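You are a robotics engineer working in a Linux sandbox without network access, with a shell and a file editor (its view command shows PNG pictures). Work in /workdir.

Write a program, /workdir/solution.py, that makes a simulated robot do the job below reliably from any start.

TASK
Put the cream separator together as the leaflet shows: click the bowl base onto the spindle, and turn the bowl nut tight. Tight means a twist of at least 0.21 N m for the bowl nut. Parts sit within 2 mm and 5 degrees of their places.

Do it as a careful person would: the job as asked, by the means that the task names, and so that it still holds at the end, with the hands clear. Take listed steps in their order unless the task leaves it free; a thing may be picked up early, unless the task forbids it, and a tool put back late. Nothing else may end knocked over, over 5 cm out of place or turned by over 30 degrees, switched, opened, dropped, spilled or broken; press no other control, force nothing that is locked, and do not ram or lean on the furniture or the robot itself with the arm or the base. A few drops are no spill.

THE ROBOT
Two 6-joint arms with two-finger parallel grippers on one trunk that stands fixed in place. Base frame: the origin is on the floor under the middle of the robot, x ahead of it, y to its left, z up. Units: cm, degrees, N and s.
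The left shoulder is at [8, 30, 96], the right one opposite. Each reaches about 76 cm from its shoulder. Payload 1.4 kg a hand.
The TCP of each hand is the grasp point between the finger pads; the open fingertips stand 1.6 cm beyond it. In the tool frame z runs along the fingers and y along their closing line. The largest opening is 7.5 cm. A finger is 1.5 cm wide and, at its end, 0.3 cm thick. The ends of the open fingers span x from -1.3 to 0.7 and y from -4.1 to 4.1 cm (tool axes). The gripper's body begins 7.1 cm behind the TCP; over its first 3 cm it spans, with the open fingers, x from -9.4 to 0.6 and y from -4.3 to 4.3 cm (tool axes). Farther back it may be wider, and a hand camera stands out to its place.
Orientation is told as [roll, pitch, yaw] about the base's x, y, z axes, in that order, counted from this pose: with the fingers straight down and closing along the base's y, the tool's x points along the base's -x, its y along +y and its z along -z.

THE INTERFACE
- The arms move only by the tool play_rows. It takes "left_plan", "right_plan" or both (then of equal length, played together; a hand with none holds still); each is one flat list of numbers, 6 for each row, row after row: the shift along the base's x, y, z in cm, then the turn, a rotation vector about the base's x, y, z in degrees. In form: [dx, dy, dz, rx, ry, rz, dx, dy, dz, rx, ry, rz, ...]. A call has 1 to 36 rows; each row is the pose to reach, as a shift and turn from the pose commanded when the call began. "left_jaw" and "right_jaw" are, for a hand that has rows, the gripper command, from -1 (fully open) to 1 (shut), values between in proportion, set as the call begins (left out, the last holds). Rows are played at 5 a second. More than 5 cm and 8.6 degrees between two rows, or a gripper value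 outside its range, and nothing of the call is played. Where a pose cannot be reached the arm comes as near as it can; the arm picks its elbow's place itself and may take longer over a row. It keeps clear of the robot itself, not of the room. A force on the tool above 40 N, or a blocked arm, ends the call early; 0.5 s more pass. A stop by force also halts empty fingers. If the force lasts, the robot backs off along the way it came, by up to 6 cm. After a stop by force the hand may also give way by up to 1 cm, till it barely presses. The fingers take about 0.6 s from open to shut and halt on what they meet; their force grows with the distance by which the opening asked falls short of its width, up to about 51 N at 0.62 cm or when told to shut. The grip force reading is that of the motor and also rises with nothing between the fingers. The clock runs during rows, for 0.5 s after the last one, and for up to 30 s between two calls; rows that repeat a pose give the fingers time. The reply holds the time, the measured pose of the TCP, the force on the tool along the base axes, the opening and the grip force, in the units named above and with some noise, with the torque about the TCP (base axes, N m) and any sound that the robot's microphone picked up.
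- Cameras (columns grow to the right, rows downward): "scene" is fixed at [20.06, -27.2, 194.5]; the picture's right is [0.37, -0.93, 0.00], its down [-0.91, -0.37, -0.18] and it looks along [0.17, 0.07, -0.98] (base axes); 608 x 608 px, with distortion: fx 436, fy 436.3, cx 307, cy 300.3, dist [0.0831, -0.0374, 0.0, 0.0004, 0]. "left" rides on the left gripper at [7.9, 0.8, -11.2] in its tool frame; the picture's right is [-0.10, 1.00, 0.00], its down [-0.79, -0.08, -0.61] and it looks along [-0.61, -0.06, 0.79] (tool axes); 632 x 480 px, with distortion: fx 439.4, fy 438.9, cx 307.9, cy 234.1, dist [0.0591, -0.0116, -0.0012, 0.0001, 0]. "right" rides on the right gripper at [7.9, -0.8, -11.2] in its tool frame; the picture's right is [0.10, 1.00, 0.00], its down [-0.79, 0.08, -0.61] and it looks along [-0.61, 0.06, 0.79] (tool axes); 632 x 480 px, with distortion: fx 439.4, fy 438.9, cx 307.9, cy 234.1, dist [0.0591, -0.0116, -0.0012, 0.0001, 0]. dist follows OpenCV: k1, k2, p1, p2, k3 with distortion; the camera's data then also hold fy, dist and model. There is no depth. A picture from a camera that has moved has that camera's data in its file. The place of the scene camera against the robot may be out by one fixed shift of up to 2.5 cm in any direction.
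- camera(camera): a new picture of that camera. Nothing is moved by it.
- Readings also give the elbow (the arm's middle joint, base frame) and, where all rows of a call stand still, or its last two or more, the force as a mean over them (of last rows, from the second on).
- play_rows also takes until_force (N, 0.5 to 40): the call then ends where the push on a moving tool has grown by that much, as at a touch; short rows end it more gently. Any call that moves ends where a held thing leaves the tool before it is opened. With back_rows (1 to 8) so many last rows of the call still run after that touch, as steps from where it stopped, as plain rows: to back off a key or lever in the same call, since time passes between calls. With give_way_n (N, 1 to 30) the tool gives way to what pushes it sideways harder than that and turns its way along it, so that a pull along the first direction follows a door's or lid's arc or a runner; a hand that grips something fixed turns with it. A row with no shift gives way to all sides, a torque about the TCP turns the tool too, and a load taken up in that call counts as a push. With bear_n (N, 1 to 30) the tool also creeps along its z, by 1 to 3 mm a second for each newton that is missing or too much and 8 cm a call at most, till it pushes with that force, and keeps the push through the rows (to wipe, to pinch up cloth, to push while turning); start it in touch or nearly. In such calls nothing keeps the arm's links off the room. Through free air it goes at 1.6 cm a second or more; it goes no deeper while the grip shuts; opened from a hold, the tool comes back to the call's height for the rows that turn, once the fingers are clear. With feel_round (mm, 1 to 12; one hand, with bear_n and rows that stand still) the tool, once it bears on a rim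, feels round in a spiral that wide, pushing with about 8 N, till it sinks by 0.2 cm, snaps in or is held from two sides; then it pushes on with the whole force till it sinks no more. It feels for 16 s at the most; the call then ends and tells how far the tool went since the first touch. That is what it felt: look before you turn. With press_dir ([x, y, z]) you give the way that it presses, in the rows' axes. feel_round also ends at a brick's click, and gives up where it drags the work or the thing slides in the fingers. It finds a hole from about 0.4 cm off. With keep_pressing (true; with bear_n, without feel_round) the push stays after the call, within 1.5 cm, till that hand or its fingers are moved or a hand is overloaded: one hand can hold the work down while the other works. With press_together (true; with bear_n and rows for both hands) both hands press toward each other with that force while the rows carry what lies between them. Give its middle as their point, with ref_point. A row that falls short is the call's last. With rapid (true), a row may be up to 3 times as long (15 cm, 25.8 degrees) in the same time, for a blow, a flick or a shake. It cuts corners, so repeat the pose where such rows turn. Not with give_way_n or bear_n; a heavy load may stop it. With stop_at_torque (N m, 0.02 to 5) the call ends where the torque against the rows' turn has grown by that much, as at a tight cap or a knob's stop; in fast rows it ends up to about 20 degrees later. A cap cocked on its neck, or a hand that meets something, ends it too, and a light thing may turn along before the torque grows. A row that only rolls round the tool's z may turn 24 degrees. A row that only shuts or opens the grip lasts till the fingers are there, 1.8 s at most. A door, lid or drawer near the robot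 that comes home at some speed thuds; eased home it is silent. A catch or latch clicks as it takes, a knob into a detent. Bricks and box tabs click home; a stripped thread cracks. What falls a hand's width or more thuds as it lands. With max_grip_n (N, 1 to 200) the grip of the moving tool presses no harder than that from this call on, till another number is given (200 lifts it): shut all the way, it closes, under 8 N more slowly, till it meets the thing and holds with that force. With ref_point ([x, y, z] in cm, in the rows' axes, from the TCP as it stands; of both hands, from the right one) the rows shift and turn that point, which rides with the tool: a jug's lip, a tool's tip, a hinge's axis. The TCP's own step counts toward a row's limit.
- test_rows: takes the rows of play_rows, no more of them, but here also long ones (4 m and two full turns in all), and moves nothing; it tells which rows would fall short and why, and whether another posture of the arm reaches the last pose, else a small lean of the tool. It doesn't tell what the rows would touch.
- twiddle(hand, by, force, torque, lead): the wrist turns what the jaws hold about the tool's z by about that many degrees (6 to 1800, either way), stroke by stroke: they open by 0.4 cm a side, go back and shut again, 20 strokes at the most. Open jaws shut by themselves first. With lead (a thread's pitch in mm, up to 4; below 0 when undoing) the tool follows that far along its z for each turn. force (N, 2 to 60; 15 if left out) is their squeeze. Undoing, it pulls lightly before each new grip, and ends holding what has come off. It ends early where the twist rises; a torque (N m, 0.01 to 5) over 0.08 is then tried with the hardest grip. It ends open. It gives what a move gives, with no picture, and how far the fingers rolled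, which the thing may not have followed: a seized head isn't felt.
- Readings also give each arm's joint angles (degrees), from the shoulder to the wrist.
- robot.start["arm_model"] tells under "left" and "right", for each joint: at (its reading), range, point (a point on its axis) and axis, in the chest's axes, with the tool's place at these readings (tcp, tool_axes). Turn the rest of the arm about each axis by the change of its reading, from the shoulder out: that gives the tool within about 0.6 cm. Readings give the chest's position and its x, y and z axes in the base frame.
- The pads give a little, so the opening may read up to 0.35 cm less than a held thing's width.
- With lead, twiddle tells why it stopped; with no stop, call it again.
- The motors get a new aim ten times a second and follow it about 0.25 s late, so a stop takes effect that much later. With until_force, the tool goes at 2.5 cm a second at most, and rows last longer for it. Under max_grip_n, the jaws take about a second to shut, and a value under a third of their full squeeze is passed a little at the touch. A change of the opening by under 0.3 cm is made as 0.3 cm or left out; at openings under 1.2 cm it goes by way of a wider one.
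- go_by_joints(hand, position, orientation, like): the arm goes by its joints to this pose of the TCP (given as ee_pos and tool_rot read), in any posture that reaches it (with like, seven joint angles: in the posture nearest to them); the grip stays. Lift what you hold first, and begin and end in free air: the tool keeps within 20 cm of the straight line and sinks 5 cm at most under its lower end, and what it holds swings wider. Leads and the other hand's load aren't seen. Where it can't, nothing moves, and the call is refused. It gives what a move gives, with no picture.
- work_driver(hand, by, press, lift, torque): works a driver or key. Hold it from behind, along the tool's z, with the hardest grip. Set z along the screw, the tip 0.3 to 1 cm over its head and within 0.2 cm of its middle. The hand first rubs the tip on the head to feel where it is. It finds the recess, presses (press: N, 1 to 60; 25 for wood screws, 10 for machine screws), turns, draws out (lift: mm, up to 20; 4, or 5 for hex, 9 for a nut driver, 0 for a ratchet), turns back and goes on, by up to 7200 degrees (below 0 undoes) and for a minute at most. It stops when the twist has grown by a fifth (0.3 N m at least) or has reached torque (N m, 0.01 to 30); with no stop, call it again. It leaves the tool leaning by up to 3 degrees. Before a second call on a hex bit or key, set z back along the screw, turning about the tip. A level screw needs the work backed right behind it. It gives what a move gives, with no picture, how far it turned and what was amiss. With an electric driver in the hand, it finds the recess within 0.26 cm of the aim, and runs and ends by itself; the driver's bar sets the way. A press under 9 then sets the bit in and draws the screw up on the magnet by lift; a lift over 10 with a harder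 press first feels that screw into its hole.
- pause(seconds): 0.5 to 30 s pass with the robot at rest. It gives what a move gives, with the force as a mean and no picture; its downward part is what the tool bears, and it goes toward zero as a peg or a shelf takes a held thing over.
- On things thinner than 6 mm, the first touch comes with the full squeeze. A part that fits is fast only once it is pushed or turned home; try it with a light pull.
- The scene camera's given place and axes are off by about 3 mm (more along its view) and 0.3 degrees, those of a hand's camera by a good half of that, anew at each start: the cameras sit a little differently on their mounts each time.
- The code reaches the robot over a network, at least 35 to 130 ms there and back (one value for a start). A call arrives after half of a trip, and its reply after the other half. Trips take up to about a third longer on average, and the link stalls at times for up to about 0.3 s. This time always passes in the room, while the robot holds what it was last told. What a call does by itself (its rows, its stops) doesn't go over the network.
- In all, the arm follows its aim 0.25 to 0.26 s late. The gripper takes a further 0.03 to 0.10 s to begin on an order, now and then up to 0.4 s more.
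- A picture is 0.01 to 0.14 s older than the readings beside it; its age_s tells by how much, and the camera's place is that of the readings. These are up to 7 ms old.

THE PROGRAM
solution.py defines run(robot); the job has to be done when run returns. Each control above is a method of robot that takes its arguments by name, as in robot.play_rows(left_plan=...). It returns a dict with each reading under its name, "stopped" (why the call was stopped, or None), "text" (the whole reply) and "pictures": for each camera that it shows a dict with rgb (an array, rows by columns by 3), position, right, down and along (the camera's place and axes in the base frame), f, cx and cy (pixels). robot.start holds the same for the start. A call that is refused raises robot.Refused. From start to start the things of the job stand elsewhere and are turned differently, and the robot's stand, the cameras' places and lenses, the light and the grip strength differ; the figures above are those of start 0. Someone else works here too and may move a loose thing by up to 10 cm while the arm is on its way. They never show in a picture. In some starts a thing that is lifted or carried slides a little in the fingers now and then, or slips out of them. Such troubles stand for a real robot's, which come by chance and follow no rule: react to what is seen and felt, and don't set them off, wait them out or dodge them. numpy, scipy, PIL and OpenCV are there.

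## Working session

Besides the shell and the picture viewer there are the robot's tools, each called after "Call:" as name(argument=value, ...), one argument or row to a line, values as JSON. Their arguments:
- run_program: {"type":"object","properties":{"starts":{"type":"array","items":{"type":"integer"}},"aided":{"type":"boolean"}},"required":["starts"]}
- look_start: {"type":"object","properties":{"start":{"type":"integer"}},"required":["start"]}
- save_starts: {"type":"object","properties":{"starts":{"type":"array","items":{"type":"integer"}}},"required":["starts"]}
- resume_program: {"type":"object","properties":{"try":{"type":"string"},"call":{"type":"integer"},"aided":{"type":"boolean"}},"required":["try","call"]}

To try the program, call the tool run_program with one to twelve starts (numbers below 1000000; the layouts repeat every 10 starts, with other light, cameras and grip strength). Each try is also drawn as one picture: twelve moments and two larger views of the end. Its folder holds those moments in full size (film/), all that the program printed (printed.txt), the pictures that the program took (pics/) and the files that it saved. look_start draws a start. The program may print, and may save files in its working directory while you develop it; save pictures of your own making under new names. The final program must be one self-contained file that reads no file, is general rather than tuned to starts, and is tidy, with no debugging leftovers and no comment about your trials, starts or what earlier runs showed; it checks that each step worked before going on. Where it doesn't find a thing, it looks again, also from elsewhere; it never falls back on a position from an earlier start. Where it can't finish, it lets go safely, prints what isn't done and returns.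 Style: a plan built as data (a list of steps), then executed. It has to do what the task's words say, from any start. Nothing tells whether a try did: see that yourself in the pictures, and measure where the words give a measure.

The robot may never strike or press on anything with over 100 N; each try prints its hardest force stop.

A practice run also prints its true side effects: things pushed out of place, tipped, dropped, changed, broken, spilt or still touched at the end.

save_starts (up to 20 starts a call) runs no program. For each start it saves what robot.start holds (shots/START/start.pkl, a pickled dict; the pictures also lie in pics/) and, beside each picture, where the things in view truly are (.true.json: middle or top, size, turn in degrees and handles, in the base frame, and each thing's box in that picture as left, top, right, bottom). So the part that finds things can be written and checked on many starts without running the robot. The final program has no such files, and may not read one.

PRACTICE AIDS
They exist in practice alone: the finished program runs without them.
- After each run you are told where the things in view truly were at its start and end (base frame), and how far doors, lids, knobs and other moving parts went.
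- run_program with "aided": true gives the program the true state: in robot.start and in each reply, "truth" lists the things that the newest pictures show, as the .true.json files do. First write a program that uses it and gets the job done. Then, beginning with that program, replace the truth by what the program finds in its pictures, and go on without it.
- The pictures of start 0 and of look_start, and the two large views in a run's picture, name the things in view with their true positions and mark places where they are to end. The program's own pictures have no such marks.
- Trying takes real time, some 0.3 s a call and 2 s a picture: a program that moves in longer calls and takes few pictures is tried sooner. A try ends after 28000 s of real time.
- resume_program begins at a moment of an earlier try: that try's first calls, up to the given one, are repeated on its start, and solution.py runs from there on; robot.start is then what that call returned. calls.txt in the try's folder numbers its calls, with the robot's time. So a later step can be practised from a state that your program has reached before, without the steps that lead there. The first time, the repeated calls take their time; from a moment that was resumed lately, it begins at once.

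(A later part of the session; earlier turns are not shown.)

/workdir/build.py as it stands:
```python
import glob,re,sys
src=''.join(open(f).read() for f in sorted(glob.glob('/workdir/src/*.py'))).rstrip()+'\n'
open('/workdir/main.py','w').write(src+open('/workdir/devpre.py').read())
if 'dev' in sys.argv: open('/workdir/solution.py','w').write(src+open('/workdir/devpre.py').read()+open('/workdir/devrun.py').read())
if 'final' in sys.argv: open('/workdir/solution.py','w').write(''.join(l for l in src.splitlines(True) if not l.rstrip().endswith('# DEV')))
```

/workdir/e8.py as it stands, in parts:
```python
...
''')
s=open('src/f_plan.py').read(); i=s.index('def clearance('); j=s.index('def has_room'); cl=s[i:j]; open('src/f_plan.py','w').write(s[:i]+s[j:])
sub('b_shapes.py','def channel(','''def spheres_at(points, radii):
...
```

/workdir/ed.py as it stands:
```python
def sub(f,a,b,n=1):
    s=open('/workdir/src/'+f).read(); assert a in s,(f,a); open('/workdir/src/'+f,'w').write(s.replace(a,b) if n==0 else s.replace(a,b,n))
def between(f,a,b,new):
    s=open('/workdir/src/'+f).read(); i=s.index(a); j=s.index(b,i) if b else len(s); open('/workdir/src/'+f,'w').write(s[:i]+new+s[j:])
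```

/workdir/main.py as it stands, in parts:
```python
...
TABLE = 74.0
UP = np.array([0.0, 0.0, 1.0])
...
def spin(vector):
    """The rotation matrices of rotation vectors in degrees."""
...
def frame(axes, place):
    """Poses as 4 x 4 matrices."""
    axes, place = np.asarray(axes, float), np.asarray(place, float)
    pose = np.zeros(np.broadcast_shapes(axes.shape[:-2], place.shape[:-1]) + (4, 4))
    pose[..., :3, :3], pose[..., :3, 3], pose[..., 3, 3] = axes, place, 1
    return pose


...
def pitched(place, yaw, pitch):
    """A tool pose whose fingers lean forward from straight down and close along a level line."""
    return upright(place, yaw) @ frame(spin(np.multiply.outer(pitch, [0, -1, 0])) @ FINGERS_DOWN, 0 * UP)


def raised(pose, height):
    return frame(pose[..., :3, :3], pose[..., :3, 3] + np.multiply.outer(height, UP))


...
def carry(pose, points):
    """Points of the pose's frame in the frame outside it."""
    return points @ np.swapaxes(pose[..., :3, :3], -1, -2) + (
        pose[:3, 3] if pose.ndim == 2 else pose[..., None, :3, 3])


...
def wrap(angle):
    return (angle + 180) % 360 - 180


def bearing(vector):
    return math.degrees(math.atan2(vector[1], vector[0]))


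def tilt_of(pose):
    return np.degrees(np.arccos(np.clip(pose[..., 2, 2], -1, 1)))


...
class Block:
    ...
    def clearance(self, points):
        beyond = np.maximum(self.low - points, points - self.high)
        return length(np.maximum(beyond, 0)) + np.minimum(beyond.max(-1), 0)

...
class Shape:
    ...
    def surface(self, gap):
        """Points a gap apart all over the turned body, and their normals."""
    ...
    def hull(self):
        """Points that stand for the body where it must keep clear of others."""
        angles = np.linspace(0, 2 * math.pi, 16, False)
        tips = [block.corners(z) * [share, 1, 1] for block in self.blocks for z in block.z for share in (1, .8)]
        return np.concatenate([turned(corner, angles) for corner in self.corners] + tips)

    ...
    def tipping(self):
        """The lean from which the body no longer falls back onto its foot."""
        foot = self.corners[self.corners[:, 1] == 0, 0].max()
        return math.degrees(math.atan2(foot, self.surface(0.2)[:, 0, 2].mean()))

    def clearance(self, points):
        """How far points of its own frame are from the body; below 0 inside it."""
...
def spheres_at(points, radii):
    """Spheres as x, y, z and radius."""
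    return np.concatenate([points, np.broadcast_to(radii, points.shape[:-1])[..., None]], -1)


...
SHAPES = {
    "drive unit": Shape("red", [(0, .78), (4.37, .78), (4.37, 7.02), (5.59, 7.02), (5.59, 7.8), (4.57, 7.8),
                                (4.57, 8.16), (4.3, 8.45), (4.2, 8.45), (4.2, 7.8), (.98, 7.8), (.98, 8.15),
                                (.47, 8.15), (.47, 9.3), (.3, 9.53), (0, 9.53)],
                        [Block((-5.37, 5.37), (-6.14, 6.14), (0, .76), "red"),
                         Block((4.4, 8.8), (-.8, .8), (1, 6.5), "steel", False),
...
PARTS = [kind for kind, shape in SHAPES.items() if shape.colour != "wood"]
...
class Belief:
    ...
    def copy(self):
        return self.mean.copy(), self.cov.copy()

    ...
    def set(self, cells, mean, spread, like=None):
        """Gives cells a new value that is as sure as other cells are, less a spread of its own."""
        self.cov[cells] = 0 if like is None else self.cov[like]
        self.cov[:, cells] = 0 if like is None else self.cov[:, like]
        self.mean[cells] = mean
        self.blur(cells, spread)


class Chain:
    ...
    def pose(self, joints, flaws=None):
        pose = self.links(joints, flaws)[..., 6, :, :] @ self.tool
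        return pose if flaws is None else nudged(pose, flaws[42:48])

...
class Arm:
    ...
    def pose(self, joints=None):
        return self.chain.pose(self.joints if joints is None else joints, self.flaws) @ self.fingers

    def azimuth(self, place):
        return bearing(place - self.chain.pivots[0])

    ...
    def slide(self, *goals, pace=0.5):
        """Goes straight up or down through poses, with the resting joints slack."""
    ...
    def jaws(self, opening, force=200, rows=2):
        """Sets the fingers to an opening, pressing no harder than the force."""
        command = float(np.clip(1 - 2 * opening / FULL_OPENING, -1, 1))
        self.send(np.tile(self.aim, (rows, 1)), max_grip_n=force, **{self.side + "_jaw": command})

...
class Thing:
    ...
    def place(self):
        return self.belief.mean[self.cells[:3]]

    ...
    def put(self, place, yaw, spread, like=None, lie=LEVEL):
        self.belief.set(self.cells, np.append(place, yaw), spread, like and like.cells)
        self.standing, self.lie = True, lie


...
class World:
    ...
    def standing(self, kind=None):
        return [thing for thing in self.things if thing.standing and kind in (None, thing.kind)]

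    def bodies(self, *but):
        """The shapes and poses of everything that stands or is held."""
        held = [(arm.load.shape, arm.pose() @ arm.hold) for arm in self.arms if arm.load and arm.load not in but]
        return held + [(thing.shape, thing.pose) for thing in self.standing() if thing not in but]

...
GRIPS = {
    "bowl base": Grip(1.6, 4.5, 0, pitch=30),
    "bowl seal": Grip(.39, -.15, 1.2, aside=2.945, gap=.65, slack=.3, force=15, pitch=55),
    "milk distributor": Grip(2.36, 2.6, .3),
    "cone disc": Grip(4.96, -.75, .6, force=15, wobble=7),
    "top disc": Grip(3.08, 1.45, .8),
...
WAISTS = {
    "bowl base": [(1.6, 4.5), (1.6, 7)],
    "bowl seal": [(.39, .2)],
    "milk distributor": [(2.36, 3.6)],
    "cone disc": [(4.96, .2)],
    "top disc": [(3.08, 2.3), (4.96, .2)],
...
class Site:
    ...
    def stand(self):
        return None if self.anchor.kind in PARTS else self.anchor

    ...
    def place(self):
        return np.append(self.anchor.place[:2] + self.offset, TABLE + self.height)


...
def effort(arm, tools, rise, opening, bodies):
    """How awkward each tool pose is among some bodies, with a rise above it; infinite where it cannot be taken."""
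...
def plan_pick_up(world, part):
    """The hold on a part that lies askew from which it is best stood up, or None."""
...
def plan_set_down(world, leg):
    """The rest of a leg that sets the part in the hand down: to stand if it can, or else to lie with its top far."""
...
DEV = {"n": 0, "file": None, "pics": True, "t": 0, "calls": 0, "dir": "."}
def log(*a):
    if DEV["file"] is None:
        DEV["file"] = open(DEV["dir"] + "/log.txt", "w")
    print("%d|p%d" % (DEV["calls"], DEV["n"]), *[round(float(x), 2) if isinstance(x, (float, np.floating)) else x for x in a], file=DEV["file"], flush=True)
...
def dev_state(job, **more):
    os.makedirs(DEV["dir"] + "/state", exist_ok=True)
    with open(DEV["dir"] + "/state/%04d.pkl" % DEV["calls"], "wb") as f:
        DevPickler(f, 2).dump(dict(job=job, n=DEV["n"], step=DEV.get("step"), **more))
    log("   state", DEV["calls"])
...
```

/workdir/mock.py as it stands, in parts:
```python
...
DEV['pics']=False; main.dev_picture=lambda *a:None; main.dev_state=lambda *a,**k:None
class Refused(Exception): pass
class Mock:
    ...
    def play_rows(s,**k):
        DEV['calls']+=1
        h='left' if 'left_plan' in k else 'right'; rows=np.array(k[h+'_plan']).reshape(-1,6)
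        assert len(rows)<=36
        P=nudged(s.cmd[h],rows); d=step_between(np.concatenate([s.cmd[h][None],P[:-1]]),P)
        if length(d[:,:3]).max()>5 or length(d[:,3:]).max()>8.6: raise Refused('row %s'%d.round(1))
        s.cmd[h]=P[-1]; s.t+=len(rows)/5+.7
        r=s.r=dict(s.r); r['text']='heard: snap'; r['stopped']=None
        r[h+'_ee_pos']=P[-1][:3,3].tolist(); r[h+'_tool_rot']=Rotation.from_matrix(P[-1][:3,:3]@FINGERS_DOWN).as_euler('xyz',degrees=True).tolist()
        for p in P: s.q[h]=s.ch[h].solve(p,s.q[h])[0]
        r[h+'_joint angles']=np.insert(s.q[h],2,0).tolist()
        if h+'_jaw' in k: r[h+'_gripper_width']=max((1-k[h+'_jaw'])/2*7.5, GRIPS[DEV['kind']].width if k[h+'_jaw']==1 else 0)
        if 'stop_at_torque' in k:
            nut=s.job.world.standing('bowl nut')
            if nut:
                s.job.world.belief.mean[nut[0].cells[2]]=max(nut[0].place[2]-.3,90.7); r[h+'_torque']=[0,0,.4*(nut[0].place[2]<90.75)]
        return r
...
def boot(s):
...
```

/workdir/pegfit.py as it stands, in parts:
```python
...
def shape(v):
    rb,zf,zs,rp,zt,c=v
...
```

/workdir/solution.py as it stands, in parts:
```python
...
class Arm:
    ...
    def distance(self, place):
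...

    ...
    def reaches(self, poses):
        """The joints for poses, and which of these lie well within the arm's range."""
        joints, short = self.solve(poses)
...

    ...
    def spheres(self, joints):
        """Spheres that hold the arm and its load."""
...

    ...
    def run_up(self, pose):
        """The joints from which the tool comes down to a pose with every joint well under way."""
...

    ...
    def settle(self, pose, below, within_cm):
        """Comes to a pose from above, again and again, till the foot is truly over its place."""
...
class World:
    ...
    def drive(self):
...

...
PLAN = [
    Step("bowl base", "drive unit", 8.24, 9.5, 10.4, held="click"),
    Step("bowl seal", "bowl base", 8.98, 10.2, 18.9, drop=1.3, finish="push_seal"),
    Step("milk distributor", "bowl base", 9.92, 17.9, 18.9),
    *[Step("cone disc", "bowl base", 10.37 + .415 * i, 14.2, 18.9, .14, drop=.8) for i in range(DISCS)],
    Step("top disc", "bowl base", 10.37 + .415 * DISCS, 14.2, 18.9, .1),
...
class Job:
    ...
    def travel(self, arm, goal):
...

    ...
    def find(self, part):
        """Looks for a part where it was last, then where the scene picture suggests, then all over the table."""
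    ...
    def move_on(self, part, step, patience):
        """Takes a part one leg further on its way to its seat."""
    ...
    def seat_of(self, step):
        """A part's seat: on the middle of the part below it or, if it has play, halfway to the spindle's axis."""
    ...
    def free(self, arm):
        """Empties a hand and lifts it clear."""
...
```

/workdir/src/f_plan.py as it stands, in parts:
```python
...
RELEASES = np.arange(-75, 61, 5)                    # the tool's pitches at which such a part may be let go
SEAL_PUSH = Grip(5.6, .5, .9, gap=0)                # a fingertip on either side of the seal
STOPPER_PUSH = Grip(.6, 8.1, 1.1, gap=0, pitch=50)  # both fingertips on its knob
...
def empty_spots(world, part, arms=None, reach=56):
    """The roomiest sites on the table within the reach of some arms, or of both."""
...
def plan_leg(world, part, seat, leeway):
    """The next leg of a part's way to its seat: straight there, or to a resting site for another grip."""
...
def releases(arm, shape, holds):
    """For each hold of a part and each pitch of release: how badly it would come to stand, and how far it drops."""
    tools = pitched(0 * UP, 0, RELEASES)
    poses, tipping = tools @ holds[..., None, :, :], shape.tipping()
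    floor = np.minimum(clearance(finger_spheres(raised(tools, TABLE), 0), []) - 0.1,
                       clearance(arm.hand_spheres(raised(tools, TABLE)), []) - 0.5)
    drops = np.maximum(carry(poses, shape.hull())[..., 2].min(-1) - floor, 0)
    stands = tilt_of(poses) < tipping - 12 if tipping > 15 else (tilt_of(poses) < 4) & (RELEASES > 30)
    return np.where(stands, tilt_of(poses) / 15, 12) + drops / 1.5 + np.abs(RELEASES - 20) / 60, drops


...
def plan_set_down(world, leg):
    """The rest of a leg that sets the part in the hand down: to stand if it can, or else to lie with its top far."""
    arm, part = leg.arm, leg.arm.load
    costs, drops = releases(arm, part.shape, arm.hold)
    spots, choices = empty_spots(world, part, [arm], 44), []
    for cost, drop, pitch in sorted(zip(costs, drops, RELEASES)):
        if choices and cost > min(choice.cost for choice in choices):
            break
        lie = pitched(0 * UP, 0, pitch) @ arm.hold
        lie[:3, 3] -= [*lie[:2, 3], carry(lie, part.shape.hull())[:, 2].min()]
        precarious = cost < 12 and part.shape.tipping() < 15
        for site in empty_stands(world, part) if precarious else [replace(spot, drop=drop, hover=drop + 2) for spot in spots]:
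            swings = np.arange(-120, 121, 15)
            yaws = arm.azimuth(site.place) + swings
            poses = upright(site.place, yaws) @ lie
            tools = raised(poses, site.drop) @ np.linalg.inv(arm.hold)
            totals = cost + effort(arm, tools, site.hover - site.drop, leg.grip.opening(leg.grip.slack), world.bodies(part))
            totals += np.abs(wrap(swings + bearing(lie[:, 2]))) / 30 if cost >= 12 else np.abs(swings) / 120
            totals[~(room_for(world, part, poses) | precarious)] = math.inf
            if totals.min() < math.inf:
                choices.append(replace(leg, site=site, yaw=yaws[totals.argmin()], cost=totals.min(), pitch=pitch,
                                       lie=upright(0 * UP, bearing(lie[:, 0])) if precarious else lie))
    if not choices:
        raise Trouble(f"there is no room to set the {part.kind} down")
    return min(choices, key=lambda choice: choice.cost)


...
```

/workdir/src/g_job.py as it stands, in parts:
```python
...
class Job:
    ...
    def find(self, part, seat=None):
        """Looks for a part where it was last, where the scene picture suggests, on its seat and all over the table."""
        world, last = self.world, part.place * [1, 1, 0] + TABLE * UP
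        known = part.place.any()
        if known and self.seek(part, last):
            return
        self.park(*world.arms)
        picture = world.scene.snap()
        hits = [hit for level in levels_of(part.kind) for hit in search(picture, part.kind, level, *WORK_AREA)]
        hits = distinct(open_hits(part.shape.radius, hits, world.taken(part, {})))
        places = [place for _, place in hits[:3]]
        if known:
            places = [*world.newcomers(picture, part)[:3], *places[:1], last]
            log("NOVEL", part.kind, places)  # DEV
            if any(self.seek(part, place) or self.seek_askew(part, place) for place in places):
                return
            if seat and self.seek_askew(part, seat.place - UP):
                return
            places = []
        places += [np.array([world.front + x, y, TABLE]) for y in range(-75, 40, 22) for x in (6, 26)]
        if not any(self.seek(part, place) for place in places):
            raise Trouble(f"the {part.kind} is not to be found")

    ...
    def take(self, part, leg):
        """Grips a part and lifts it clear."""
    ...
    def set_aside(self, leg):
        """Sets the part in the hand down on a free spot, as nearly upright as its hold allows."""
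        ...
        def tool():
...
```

```bash
cd /workdir; cat > t_askplan.py <<'EOF'
import mock,sys,time,pickle
from mock import *
from scipy.spatial import ConvexHull
def rests(shape):
    c=shape.corners; P=np.vstack([c,c*[-1,1]]); H=ConvexHull(P); com=np.array([0,shape.surface(.2)[:,0,2].mean()]); out=[]
    for (i,j),eq in zip(H.simplices,H.equations):
        a,b=P[i],P[j]; t=(com-a)@(b-a)/((b-a)@(b-a))
        if 0.02<t<.98 and eq[0]>=-1e-6: out.append(round(math.degrees(math.acos(-eq[1]))))
    return sorted(set(out)-{0})
s=int(sys.argv[1]); job,R,_=boot(s); w=job.world; rng=np.random.default_rng(s)
for kind in WAISTS:
    part=w.standing(kind)[0]; home=(part.place.copy(),part.yaw,part.stand); DEV['kind']=kind
    for tilt in rests(part.shape):
      if part.shape.ring and tilt>90: continue
      for rep in range(2):
        for _ in range(500):
            axes=spin(UP*rng.uniform(0,360))@spin([0,tilt,0])@spin(UP*rng.uniform(0,360)); place=np.array([rng.uniform(38,68),rng.uniform(-55,30),TABLE-(part.shape.hull()@axes[2]).min()])
            if clearance(spheres_at(carry(raised(frame(axes,place),.5),part.shape.hull()),0.),w.bodies(part))>.45: break
        part.put(place,0,[.2,.2,.1,2],lie=frame(axes,0*UP)); part.stand=None; part.seen=True; part.failures=[]
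        t=time.time(); leg=plan_pick_up(w,part); t1=time.time()-t
        msg='%-17s tilt %3d at %s rel %4d | %.1fs '%(kind,tilt,place[:2].round(),wrap(bearing(axes[:,2])-w.arms[0].azimuth(place)),t1)
        if not leg: print(msg,'NO GRIP',flush=True); continue
        msg+='%s w%.1f p%d c%.1f |'%(leg.arm.side[0],leg.grip.width,leg.pitch,leg.cost)
        GRIPS_w=GRIPS[kind].width; 
        try:
            mock.WIDTH=leg.grip.width
            job.take(part,leg); t=time.time(); on=plan_set_down(w,leg)
            msg+=' %.1fs rel p%d lean %d drop %.1f cost %.1f at %s %s'%(time.time()-t,on.pitch,tilt_of(on.lie),on.site.drop,on.cost,on.site.place[:2].round(),on.site.stand and on.site.stand.kind)
            job.set_aside(leg)
        except Trouble as e:
            msg+=' TROUBLE '+str(e); leg.arm.load=None; leg.arm.jaws(7); leg.arm.slide(raised(leg.arm.pose(),8))
        print(msg,flush=True)
    part.put(home[0],home[1],[.1,.1,.03,2]); part.stand=home[2]
EOF
sed -i "s/GRIPS\[DEV\['kind'\]\].width if/(WIDTH or GRIPS[DEV['kind']].width) if/; s/^class Refused/WIDTH=None\nclass Refused/" mock.py
(OMP_NUM_THREADS=1 timeout 570 python3 t_askplan.py 20 > m1.txt 2>&1 & OMP_NUM_THREADS=1 timeout 570 python3 t_askplan.py 25 > m2.txt 2>&1; wait); cat m1.txt m2.txt
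```

```text
bowl base         tilt 105 at [41. 29.] rel   88 | 2.3s l w1.6 p20 c2.8 | 1.3s rel p-60 lean 25 drop 0.0 cost 3.6 at [32. 22.] None
bowl base         tilt 105 at [40. 14.] rel   56 | 2.2s l w1.6 p40 c1.7 | 1.2s rel p-60 lean 4 drop 0.0 cost 2.3 at [32. 30.] None
bowl base         tilt 180 at [ 55. -44.] rel    4 | 3.1s  NO GRIP
bowl base         tilt 180 at [ 60. -34.] rel  102 | 3.3s  NO GRIP
bowl seal         tilt  90 at [ 62. -46.] rel -151 | 0.7s  NO GRIP
bowl seal         tilt  90 at [ 59. -47.] rel  172 | 0.8s  NO GRIP
milk distributor  tilt 105 at [48. -6.] rel  -15 | 0.7s r w2.4 p20 c12.0 | 0.6s rel p20 lean 105 drop 0.0 cost 12.1 at [ 32. -36.] None
milk distributor  tilt 105 at [65. 21.] rel   87 | 0.9s l w2.4 p40 c2.2 | 1.3s rel p-45 lean 20 drop 0.0 cost 2.8 at [32. 22.] None
milk distributor  tilt 180 at [ 68. -23.] rel    5 | 1.0s  NO GRIP
milk distributor  tilt 180 at [ 61. -23.] rel    4 | 1.4s  NO GRIP
cone disc         tilt 180 at [ 62. -11.] rel -106 | 4.1s r w5.0 p50 c10.7 | 4.1s rel p-70 lean 60 drop 4.9 cost 13.0 at [32. 14.] None
cone disc         tilt 180 at [46. 14.] rel  -87 | 2.0s r w5.0 p50 c10.6 | 3.9s rel p-70 lean 59 drop 4.8 cost 13.0 at [32. 14.] None
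top disc          tilt 109 at [66. 19.] rel   89 | 1.5s l w3.1 p40 c2.7 | 0.9s rel p-35 lean 34 drop 0.0 cost 3.2 at [32. 22.] None
top disc          tilt 109 at [47. 24.] rel   33 | 1.6s l w3.1 p-30 c2.2 | 1.2s rel p50 lean 29 drop 0.0 cost 3.1 at [32. 14.] None
top disc          tilt 180 at [45. 20.] rel  151 | 3.9s r w5.0 p60 c11.8 | 3.4s rel p-70 lean 50 drop 5.3 cost 12.7 at [32. 14.] None
top disc          tilt 180 at [ 39. -42.] rel  -18 | 4.1s r w5.0 p20 c12.0 | 1.0s rel p25 lean 175 drop 0.0 cost 12.1 at [32. 14.] None
bowl hood         tilt  90 at [67. 21.] rel  139 | 2.2s l w4.0 p50 c1.1 | 0.7s rel p-40 lean 0 drop 0.0 cost 1.4 at [32. 30.] None
bowl hood         tilt  90 at [52. 26.] rel  104 | 1.9s l w6.3 p50 c1.1 | 0.6s rel p-35 lean 5 drop 0.0 cost 1.3 at [32. 22.] None
bowl hood         tilt 111 at [57. 18.] rel   24 | 1.7s l w6.3 p30 c16.5 | 0.6s rel p20 lean 121 drop 0.0 cost 12.0 at [32. 14.] None
bowl hood         tilt 111 at [57. 19.] rel   34 | 1.7s l w6.3 p-30 c6.4 | 0.8s rel p55 lean 26 drop 0.0 cost 3.5 at [32. 22.] None
bowl hood         tilt 180 at [67. -0.] rel  118 | 6.8s r w6.3 p60 c14.5 | 4.6s rel p20 lean 139 drop 0.0 cost 14.5 at [ 36. -40.] None
bowl hood         tilt 180 at [41. 22.] rel -130 | 7.2s l w6.3 p-20 c12.0 | 0.5s rel p20 lean 139 drop 0.0 cost 12.0 at [32. 14.] None
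bowl nut          tilt  90 at [61. -9.] rel  -30 | 0.9s r w3.2 p40 c12.0 | 1.5s rel p20 lean 110 drop 0.0 cost 12.3 at [ 36. -40.] None
bowl nut          tilt  90 at [66. -5.] rel   85 | 0.6s  NO GRIP
bowl guard        tilt  90 at [67. -2.] rel   48 | 0.5s  NO GRIP
bowl guard        tilt  90 at [50. -8.] rel  153 | 0.6s  NO GRIP
skim spout        tilt  90 at [ 61. -19.] rel  -65 | 0.9s  NO GRIP
skim spout        tilt  90 at [66. 25.] rel  -88 | 0.6s  NO GRIP
skim spout        tilt 180 at [51. 25.] rel   93 | 2.0s  NO GRIP
skim spout        tilt 180 at [ 58. -19.] rel  145 | 2.0s  NO GRIP
cream spout       tilt  90 at [64. -6.] rel -102 | 0.6s  NO GRIP
cream spout       tilt  90 at [49. 25.] rel -178 | 0.6s  NO GRIP
cream spout       tilt 180 at [ 63. -24.] rel -145 | 2.6s  NO GRIP
cream spout       tilt 180 at [62. 29.] rel  -42 | 1.7s  NO GRIP
float chamber     tilt 122 at [66. 21.] rel -135 | 0.2s  NO GRIP
float chamber     tilt 122 at [45. 18.] rel   92 | 0.2s  NO GRIP
float chamber     tilt 180 at [55. 27.] rel -100 | 0.9s  NO GRIP
float chamber     tilt 180 at [ 57. -46.] rel -123 | 1.1s  NO GRIP
milk float        tilt  90 at [59. -5.] rel  112 | 0.9s l w5.2 p40 c9.8 | 0.7s rel p-25 lean 24 drop 0.0 cost 2.4 at [32. 22.] None
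milk float        tilt  90 at [62. -1.] rel -144 | 0.5s  NO GRIP
milk float        tilt 145 at [66. 20.] rel  154 | 0.8s l w5.2 p40 c5.8 | 0.8s rel p-40 lean 64 drop 0.0 cost 6.0 at [32. 22.] None
milk float        tilt 145 at [50. -9.] rel -102 | 1.4s r w5.2 p30 c6.2 | 1.3s rel p-50 lean 65 drop 1.1 cost 10.1 at [32. 14.] None
milk float        tilt 180 at [ 45. -25.] rel  163 | 4.1s r w5.2 p40 c12.1 | 2.0s rel p40 lean 179 drop 0.0 cost 12.3 at [32. 14.] None
milk float        tilt 180 at [66. 19.] rel   90 | 3.5s l w5.2 p40 c9.4 | 2.5s rel p-75 lean 64 drop 5.3 cost 12.9 at [32. 14.] None
milk tank         tilt 180 at [62. 12.] rel  101 | 2.1s  NO GRIP
milk tank         tilt 180 at [54.  8.] rel  117 | 1.7s  NO GRIP
tank stopper      tilt  85 at [53. 18.] rel  -56 | 0.9s l w2.2 p30 c15.0 | 0.5s rel p20 lean 94 drop 0.0 cost 12.0 at [32. 20.] None
tank stopper      tilt  85 at [ 64. -30.] rel    4 | 1.0s r w2.2 p50 c15.5 | 3.7s rel p10 lean 124 drop 0.0 cost 13.8 at [ 38. -56.] None
tank stopper      tilt 180 at [ 66. -50.] rel  -32 | 2.7s r w2.2 p50 c14.9 | 4.1s rel p-5 lean 124 drop 0.0 cost 14.9 at [ 36. -40.] None
tank stopper      tilt 180 at [ 44. -42.] rel -132 | 1.5s  NO GRIP
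bowl base         tilt 105 at [ 44. -24.] rel   48 | 1.5s r w1.6 p20 c13.6 | 3.9s rel p30 lean 95 drop 0.0 cost 13.0 at [ 52. -54.] None
bowl base         tilt 105 at [68. 12.] rel  -33 | 2.1s  NO GRIP
bowl base         tilt 180 at [42. -9.] rel  -82 | 2.7s  NO GRIP
bowl base         tilt 180 at [ 38. -47.] rel   89 | 1.5s  NO GRIP
bowl seal         tilt  90 at [ 47. -39.] rel  151 | 0.4s  NO GRIP
bowl seal         tilt  90 at [ 52. -54.] rel  115 | 0.5s  NO GRIP
milk distributor  tilt 105 at [ 67. -34.] rel  160 | 0.7s r w2.4 p30 c4.5 | 1.7s rel p-45 lean 29 drop 0.0 cost 4.1 at [ 48. -20.] None
milk distributor  tilt 105 at [ 38. -29.] rel -119 | 0.9s r w2.4 p-30 c1.7 | 0.9s rel p55 lean 20 drop 0.0 cost 2.1 at [ 50. -36.] None
milk distributor  tilt 180 at [66. -3.] rel   27 | 1.6s  NO GRIP
milk distributor  tilt 180 at [ 42. -22.] rel  -86 | 1.0s  NO GRIP
cone disc         tilt 180 at [59. 13.] rel  -31 | 3.3s l w5.0 p30 c12.4 | 1.4s rel p35 lean 175 drop 0.0 cost 12.2 at [48. 38.] None
cone disc         tilt 180 at [55. -4.] rel   98 | 2.2s l w5.0 p30 c15.2 | 1.5s rel p35 lean 175 drop 0.0 cost 12.3 at [48. 38.] None
top disc          tilt 109 at [ 66. -20.] rel -152 | 1.1s  NO GRIP
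top disc          tilt 109 at [ 66. -53.] rel  128 | 1.3s  NO GRIP
top disc          tilt 180 at [ 68. -38.] rel  151 | 4.6s r w5.0 p40 c13.0 | 2.4s rel p45 lean 175 drop 0.0 cost 12.4 at [ 50. -36.] None
top disc          tilt 180 at [ 61. -33.] rel    9 | 3.0s r w5.0 p20 c12.3 | 1.1s rel p25 lean 175 drop 0.0 cost 12.1 at [ 46. -12.] None
bowl hood         tilt  90 at [ 67. -23.] rel -101 | 2.5s  NO GRIP
bowl hood         tilt  90 at [52. 29.] rel   68 | 2.0s l w4.0 p-30 c0.7 | 0.7s rel p60 lean 0 drop 0.0 cost 0.7 at [56. 38.] None
bowl hood         tilt 111 at [54. 27.] rel   20 | 0.7s l w4.0 p20 c15.1 | 0.5s rel p20 lean 111 drop 0.0 cost 12.0 at [42. 36.] None
bowl hood         tilt 111 at [ 40. -30.] rel -133 | 2.1s r w4.0 p-30 c2.7 | 0.6s rel p60 lean 21 drop 0.0 cost 2.1 at [ 50. -52.] None
bowl hood         tilt 180 at [ 49. -12.] rel -120 | 6.1s r w6.3 p-20 c12.0 | 0.6s rel p20 lean 140 drop 0.0 cost 12.0 at [ 42. -50.] None
bowl hood         tilt 180 at [ 64. -22.] rel  -97 | 7.9s r w6.3 p50 c13.3 | 2.6s rel p55 lean 175 drop 0.0 cost 12.6 at [ 50. -52.] None
bowl nut          tilt  90 at [ 57. -22.] rel   64 | 0.3s  NO GRIP
bowl nut          tilt  90 at [ 67. -51.] rel  -94 | 0.5s  NO GRIP
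bowl guard        tilt  90 at [ 63. -32.] rel -176 | 0.7s  NO GRIP
bowl guard        tilt  90 at [ 68. -29.] rel -132 | 0.5s  NO GRIP
skim spout        tilt  90 at [60.  6.] rel -110 | 1.0s  NO GRIP
skim spout        tilt  90 at [ 67. -36.] rel  -55 | 0.7s  NO GRIP
skim spout        tilt 180 at [61.  9.] rel  -18 | 2.7s  NO GRIP
skim spout        tilt 180 at [68.  5.] rel   42 | 2.1s  NO GRIP
cream spout       tilt  90 at [58. 15.] rel -175 | 0.7s  NO GRIP
cream spout       tilt  90 at [ 47. -19.] rel  -32 | 1.1s  NO GRIP
cream spout       tilt 180 at [ 67. -30.] rel   20 | 2.2s  NO GRIP
cream spout       tilt 180 at [ 66. -30.] rel -143 | 2.2s  NO GRIP
float chamber     tilt 122 at [ 62. -45.] rel  -62 | 0.2s  NO GRIP
float chamber     tilt 122 at [ 62. -39.] rel  -39 | 0.2s  NO GRIP
float chamber     tilt 180 at [ 60. -42.] rel    3 | 0.6s  NO GRIP
float chamber     tilt 180 at [ 53. -41.] rel   13 | 0.9s  NO GRIP
milk float        tilt  90 at [ 66. -24.] rel  -18 | 1.7s r w5.2 p40 c17.1 | 0.6s rel p20 lean 110 drop 0.0 cost 12.0 at [ 46. -12.] None
milk float        tilt  90 at [60. -4.] rel -120 | 1.5s  NO GRIP
milk float        tilt 145 at [ 55. -55.] rel  140 | 0.8s r w5.2 p40 c5.3 | 1.6s rel p-40 lean 64 drop 0.0 cost 7.3 at [ 52. -54.] None
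milk float        tilt 145 at [ 39. -10.] rel  111 | 1.2s r w5.2 p40 c5.3 | 1.5s rel p-40 lean 64 drop 0.0 cost 7.3 at [ 52. -54.] None
milk float        tilt 180 at [57. 11.] rel  123 | 5.3s l w5.2 p40 c10.7 | 2.5s rel p45 lean 175 drop 0.0 cost 12.7 at [54. 34.] None
milk float        tilt 180 at [55.  9.] rel   28 | 4.6s l w5.2 p40 c10.6 | 2.0s rel p45 lean 175 drop 0.0 cost 12.4 at [48. 38.] None
milk tank         tilt 180 at [63. 22.] rel -147 | 2.2s  NO GRIP
milk tank         tilt 180 at [68. 22.] rel  173 | 2.0s  NO GRIP
tank stopper      tilt  85 at [ 38. -15.] rel    0 | 1.7s r w2.2 p20 c12.4 | 3.3s rel p60 lean 45 drop 0.0 cost 12.7 at [ 46. -12.] None
tank stopper      tilt  85 at [ 46. -11.] rel  -70 | 0.4s  NO GRIP
tank stopper      tilt 180 at [ 46. -13.] rel  172 | 6.7s l w2.2 p40 c14.1 | 2.5s rel p45 lean 175 drop 0.0 cost 12.7 at [52. 32.] None
tank stopper      tilt 180 at [ 41. -10.] rel   13 | 7.4s l w2.2 p-30 c13.4 | 0.6s rel p20 lean 130 drop 0.0 cost 12.0 at [42. 34.] None
```

```bash
cd /workdir; cat > t_map.py <<'EOF'
import mock,sys,time,pickle
from mock import *
job,R,_=boot(25); w=job.world; arm=w.arms[0]
for k in WAISTS: print(k,round(SHAPES[k].tipping()))
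g=replace(GRIPS['cone disc'],low=1.13-1.0,depth=.9)
rs=np.arange(28,76,3)
print('     ',*['%4d'%r for r in rs])
for low,ps in((.13,(-30,-20,0,20,30,40,45,50,55,60)),(.6,(50,55,60)),(1,(50,55,60))):
  for p in ps:
    g=replace(g,low=low)
    tools=np.array([g.tool(np.array([6+r,-30,TABLE]),0,p) for r in rs])
    print('%.1f %3d'%(low,p),*['%4.1f'%c for c in effort(arm,tools,3,6.7,[])])
for h in (3,7):
 for p in (-75,-70,-65,-60,-50):
    tools=pitched(np.array([[6+r,-30,TABLE+h] for r in rs]),0,p)
    print(h,'%3d'%p,*['%4.1f'%c for c in effort(arm,tools,2,6,[])])
print(w.front,[ (t.kind,t.place.round()) for t in w.standing() if t.kind in PARTS])
EOF
OMP_NUM_THREADS=1 python3 t_map.py
```

```text
bowl base 54
bowl seal 86
milk distributor 51
cone disc 76
top disc 63
bowl hood 42
bowl nut 69
bowl guard 62
skim spout 76
cream spout 79
float chamber 74
milk float 79
milk tank 40
tank stopper 7
        28   31   34   37   40   43   46   49   52   55   58   61   64   67   70   73
0.1 -30  1.5  inf  inf  inf  inf  inf  inf  inf  inf  inf  inf  inf  inf  inf  inf  inf
0.1 -20  1.5  1.5  1.5  inf  inf  inf  inf  inf  inf  inf  inf  inf  inf  inf  inf  inf
0.1   0  1.5  1.5  1.5  1.5  1.5  1.5  1.5  inf  inf  inf  inf  inf  inf  inf  inf  inf
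0.1  20  2.2  1.5  1.5  1.5  1.5  1.5  1.5  1.5  1.5  1.5  inf  inf  inf  inf  inf  inf
0.1  30  5.0  2.9  1.7  1.5  1.5  1.5  1.5  1.5  1.5  1.5  1.5  4.1  inf  inf  inf  inf
0.1  40  9.7  6.2  3.6  2.0  1.5  1.5  1.5  1.5  1.5  1.5  1.5  1.5  1.5  inf  inf  inf
0.1  45 13.0  9.0  5.8  3.6  2.3  2.1  2.1  2.1  2.1  2.1  2.1  2.1  2.1  3.6  inf  inf
0.1  50  inf 12.5  8.8  6.0  4.2  3.4  3.4  3.4  3.4  3.4  3.4  3.4  3.4  3.4  inf  inf
0.1  55  inf  inf  inf  inf  inf  inf  inf  inf  inf  inf  inf  inf  inf  inf  inf  inf
0.1  60  inf  inf  inf  inf  inf  inf  inf  inf  inf  inf  inf  inf  inf  inf  inf  inf
0.6  50  inf 10.5  6.8  4.0  2.2  1.5  1.4  1.4  1.4  1.4  1.4  1.4  1.4  1.4  inf  inf
0.6  55  inf  inf  inf  inf  inf  inf  inf  inf  inf  inf  inf  inf  inf  inf  inf  inf
0.6  60  inf  inf  inf  inf  inf  inf  inf  inf  inf  inf  inf  inf  inf  inf  inf  inf
1.0  50  inf 10.1  6.4  3.6  1.8  1.1  1.0  1.0  1.0  1.0  1.0  1.0  1.0  1.0  inf  inf
1.0  55  inf  inf  inf  inf  inf  inf  inf  inf  inf  inf  inf  inf  inf  inf  inf  inf
1.0  60  inf  inf  inf  inf  inf  inf  inf  inf  inf  inf  inf  inf  inf  inf  inf  inf
3 -75  inf  inf  inf  inf  inf  inf  inf  inf  inf  inf  inf  inf  inf  inf  inf  inf
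3 -70  inf  inf  inf  inf  inf  inf  inf  inf  inf  inf  inf  inf  inf  inf  inf  inf
3 -65  inf  inf  inf  inf  inf  inf  inf  inf  inf  inf  inf  inf  inf  inf  inf  inf
3 -60  inf  inf  inf  inf  inf  inf  inf  inf  inf  inf  inf  inf  inf  inf  inf  inf
3 -50  inf  inf  inf  inf  inf  inf  inf  inf  inf  inf  inf  inf  inf  inf  inf  inf
7 -75  inf  inf  inf  inf  inf  inf  inf  inf  inf  inf  inf  inf  inf  inf  inf  inf
7 -70  inf  inf  inf  inf  inf  inf  inf  inf  inf  inf  inf  inf  inf  inf  inf  inf
7 -65  inf  inf  inf  inf  inf  inf  inf  inf  inf  inf  inf  inf  inf  inf  inf  inf
7 -60  inf  inf  inf  inf  inf  inf  inf  inf  inf  inf  inf  inf  inf  inf  inf  inf
7 -50  inf  inf  inf  inf  inf  inf  inf  inf  inf  inf  inf  inf  inf  inf  inf  inf
40.10022090686635 [('milk float', array([ 62., -57.,  74.])), ('bowl guard', array([ 55., -27.,  74.])), ('top disc', array([48., -3., 76.])), ('cone disc', array([40., -3., 76.])), ('cone disc', array([41., 22., 76.])), ('milk distributor', array([ 43., -19.,  74.])), ('bowl nut', array([ 45., -59.,  74.])), ('tank stopper', array([ 73., -51.,  75.])), ('cream spout', array([ 76., -22.,  74.])), ('cone disc', array([49., 22., 76.])), ('cone disc', array([41., 14., 76.])), ('cone disc', array([48.,  5., 76.])), ('cone disc', array([49., 13., 76.])), ('cone disc', array([40.,  6., 76.])), ('bowl seal', array([ 42., -37.,  76.])), ('milk tank', array([65., 24., 74.])), ('skim spout', array([63.,  4., 74.])), ('float chamber', array([ 57., -42.,  74.])), ('bowl base', array([ 43., -27.,  74.])), ('bowl hood', array([ 44., -48.,  74.])), ('drive unit', array([ 58., -13.,  74.]))]
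```

```bash
cd /workdir; cat > e10.py <<'EOF'
from ed import *
sub('f_plan.py','''SEAL_PUSH =''','''LYING = 25                                          # the cost of letting it go where it will not come to stand
SEAL_PUSH =''')
sub('f_plan.py','tilt_of(poses) / 15, 12)','tilt_of(poses) / 15, LYING)')
sub('f_plan.py','precarious = cost < 12 and','precarious = cost < LYING and')
sub('f_plan.py','if cost >= 12 else','if cost >= LYING else')
EOF
python3 e10.py
cat > cfg.py <<'EOF'
STEPS=[]
def test(job):
    w=job.world; key=int(os.getcwd().split("start")[-1].split("/")[0]) if "start" in os.getcwd() else int(abs(w.drive.place[0])*1000)
    rng=np.random.default_rng(int(abs(w.drive.place[0])*1000)); log("CWD",os.getcwd())
    real=itertools.product
    A=[("cone disc",105),("milk float",105),("cone disc",0),("bowl base",70),("top disc",100)]
    B=[("cone disc",0),("cone disc",105),("tank stopper",0),("bowl hood",60),("milk distributor",70)]
    done=[]
    for kind,lean in (A if w.drive.place[1]<-25 else B):
        step=replace([s for s in PLAN if s.kind==kind][0],onto="drive unit")
        part=min([t for t in w.standing(kind) if t not in done],key=lambda t:w.arms[0].distance(t.place)); done.append(part)
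        try:
            leg=plan_leg(w,part,job.seat_of(step),15); arm=leg.arm; home=part.place.copy()
            job.take(part,leg); goal=None
            for n in range(400):
                if lean: 
                    spot=empty_spots(w,part,[arm],46)[n%3].place+np.append(rng.normal(0,3,2),0); pitch=leg.pitch-lean; high=rng.uniform(2,8)
                else:
                    spot=home+(w.drive.place-home)*rng.uniform(.2,.75); pitch=leg.pitch+rng.uniform(-12,12); high=rng.uniform(10,18)
                tool=pitched(spot,arm.azimuth(spot)+rng.uniform(-120,120)*bool(lean),pitch); hull=carry(tool@arm.hold,part.shape.hull())
                tool[:2,3]+=spot[:2]-hull[:,:2].mean(0); tool[2,3]+=TABLE+high-hull[:,2].min()
                j,ok=arm.reaches(np.array([tool,raised(tool,5)]))
                if ok.all() and clearance(arm.spheres(j),w.bodies(part)).min()>1.2: goal=tool; break
            job.travel(arm,arm.run_up(goal)); arm.settle(goal,0,1.0)
            log("DROP",kind,(arm.pose()@arm.hold)[:3,3],tilt_of(arm.pose()@arm.hold))
            arm.jaws(7.5); arm.slipped=True; job.free(arm); dev_state(job)
        except Exception:
            log("SETUP FAILED",traceback.format_exc()); print(kind,"setup failed")
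            for a in w.arms: job.free(a)
            continue
        legs=0; c0=DEV["calls"]
        for attempt in range(7):
            try:
                if not (part.standing and part.seen):
                    itertools.product=real
                    job.find(part); dev_state(job)
                if not part.askew: break
                legs+=1; job.move_on(part,step,1)
            except Exception as t:
                log("TROUBLE",t,"" if isinstance(t,Trouble) else traceback.format_exc()); print(kind,t)
                for a in w.arms: job.free(a)
                if "not to be found" in str(t) or "no grip" in str(t) or not isinstance(t,Trouble): break
        log("RESULT",kind,part.standing,part.askew,legs); print(kind,lean,"standing",part.standing,"askew",part.askew,"legs",legs,"calls",c0,DEV["calls"])
EOF
python3 build.py dev; grep -n "range(-75, 40, 22)" solution.py
```

```text
1968:        places += [np.array([world.front + x, y, TABLE]) for y in range(-75, 40, 22) for x in (6, 26)]
```

Call:
run_program(
  starts=[100,95],
  aided=true,
)

```text
start 100: the program ran to its end; ended at 1027 s after 365 calls; force stops 0; side effects: sep top on the floor; picture: runs/032_start100/film.png
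truly, at the start (base frame, cm): bowl seal middle [31.9, -59.2, 76.2], turned -75.0 degrees; milk distributor middle [33.2, -32.4, 76.7], turned -112.0 degrees; cone disc middle [32.5, 1.7, 76.7], turned -95.0 degrees; cone disc middle [31.7, -6.5, 76.7], turned -95.0 degrees; cone disc middle [30.9, -14.6, 76.7], turned -95.0 degrees; cone disc middle [30.1, -22.8, 76.7], turned -95.0 degrees; cone disc middle [40.6, 0.9, 76.7], turned -95.0 degrees; cone disc middle [39.8, -7.2, 76.7], turned -95.0 degrees; cone disc middle [39.1, -15.4, 76.7], turned -95.0 degrees; top disc middle [38.3, -23.6, 77.6], turned -95.0 degrees; bowl hood middle [30.6, -68.6, 77.6], turned -89.0 degrees; bowl guard middle [44.2, -48.3, 76.7], turned -95.0 degrees; skim spout middle [54.8, -14.8, 75.2], turned 73.0 degrees; cream spout middle [68.1, -42.8, 75.2], turned -79.0 degrees; float chamber middle [47.7, -61.7, 76.2], turned -92.0 degrees; milk float middle [53.1, -74.6, 75.0], turned -54.0 degrees
truly, at the end (base frame, cm): bowl seal middle [31.9, -59.2, 76.2], turned -75.0 degrees; milk distributor middle [33.2, -32.4, 76.7], turned -112.0 degrees; cone disc middle [32.5, 1.7, 76.7], turned -96.0 degrees; cone disc middle [31.7, -6.5, 76.7], turned -96.0 degrees; cone disc middle [33.0, -48.3, 76.4], turned -135.0 degrees; cone disc middle [30.1, -22.8, 76.7], turned -96.0 degrees; cone disc middle [40.6, 0.9, 76.7], turned -96.0 degrees; cone disc middle [39.8, -7.2, 76.7], turned -95.0 degrees; cone disc middle [39.0, -15.4, 76.7], turned -96.0 degrees; bowl hood middle [30.6, -68.6, 77.6], turned -89.0 degrees; bowl guard middle [44.2, -48.3, 76.7], turned -95.0 degrees; skim spout middle [54.8, -14.8, 75.2], turned 73.0 degrees; cream spout middle [68.1, -42.8, 75.2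], turned -79.0 degrees; float chamber middle [47.7, -61.7, 76.2], turned -92.0 degrees; milk float middle [44.7, -48.6, 75.0], turned -68.0 degrees; milk tank middle [55.8, 6.5, 77.3], turned -109.0 degrees
cone disc setup failed
milk float setup failed
cone disc the cone disc is not where it was
cone disc a pose was out of reach
cone disc the cone disc is not to be found
cone disc 0 standing False askew False legs 3 calls 93 266
bowl base setup failed
top disc the top disc is not to be found
top disc 100 standing False askew False legs 0 calls 299 364
all done
real 1465 cpu 477 calls 365 pics 123

start 95: the program ran to its end; ended at 1810 s after 609 calls; force stops 0; side effects: sep hood on the floor; picture: runs/032_start95/film.png
truly, at the start (base frame, cm): bowl seal middle [42.3, -37.2, 76.2], turned -93.0 degrees; milk distributor middle [43.1, -19.2, 76.7], turned -88.0 degrees; cone disc middle [40.8, 22.4, 76.7], turned -92.0 degrees; cone disc middle [40.6, 14.2, 76.7], turned -92.0 degrees; cone disc middle [40.4, 6.0, 76.7], turned -92.0 degrees; cone disc middle [40.2, -2.2, 76.7], turned -92.0 degrees; cone disc middle [49.0, 22.2, 76.7], turned -92.0 degrees; cone disc middle [48.8, 14.0, 76.7], turned -92.0 degrees; cone disc middle [48.6, 5.8, 76.7], turned -92.0 degrees; top disc middle [48.4, -2.4, 77.6], turned -92.0 degrees; bowl hood middle [44.0, -48.4, 77.6], turned -99.0 degrees; bowl guard middle [54.9, -26.8, 76.7], turned -112.0 degrees; skim spout middle [63.4, 6.8, 75.2], turned 77.0 degrees; cream spout middle [77.2, -23.6, 75.2], turned -67.0 degrees; float chamber middle [57.0, -42.5, 76.2], turned -94.0 degrees; milk float middle [62.4, -57.4, 75.0], turned -57.0 degrees
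truly, at the end (base frame, cm): bowl seal middle [42.3, -37.1, 76.2], turned -93.0 degrees; milk distributor middle [42.5, -48.2, 76.7], turned -42.0 degrees; cone disc middle [40.8, 22.4, 76.7], turned -92.0 degrees; cone disc middle [40.6, 14.2, 76.7], turned -92.0 degrees; cone disc middle [40.0, -9.0, 74.7], turned 41.0 degrees; cone disc middle [48.4, 41.1, 74.7], turned 162.0 degrees; cone disc middle [49.0, 22.2, 76.7], turned -92.0 degrees; cone disc middle [48.8, 14.0, 76.7], turned -92.0 degrees; cone disc middle [48.6, 5.8, 76.7], turned -92.0 degrees; top disc middle [48.3, -2.4, 77.6], turned -91.0 degrees; bowl guard middle [54.9, -26.8, 76.7], turned -112.0 degrees; skim spout middle [63.4, 6.8, 75.2], turned 77.0 degrees; cream spout middle [77.2, -23.6, 75.2], turned -67.0 degrees; float chamber middle [57.0, -42.5, 76.2], turned -95.0 degrees; milk float middle [62.4, -57.4, 75.0], turned -57.0 degrees; milk tank middle [65.4, 24.8, 77.3], turned -93.0 degrees
cone disc the cone disc is not where it was
cone disc the cone disc is not where it was
cone disc the cone disc is not where it was
cone disc the cone disc is not where it was
cone disc the cone disc is not where it was
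cone disc the cone disc is not to be found
cone disc 0 standing False askew False legs 6 calls 39 226
cone disc 105 standing True askew False legs 0 calls 243 249
tank stopper the tank stopper is not to be seen in the hand
tank stopper the tank stopper is not to be seen in the hand
tank stopper 0 standing True askew False legs 6 calls 261 470
bowl hood the bowl hood is not to be found
bowl hood 60 standing False askew False legs 0 calls 482 554
milk distributor 70 standing True askew False legs 1 calls 571 608
all done
real 1958 cpu 589 calls 609 pics 203
```

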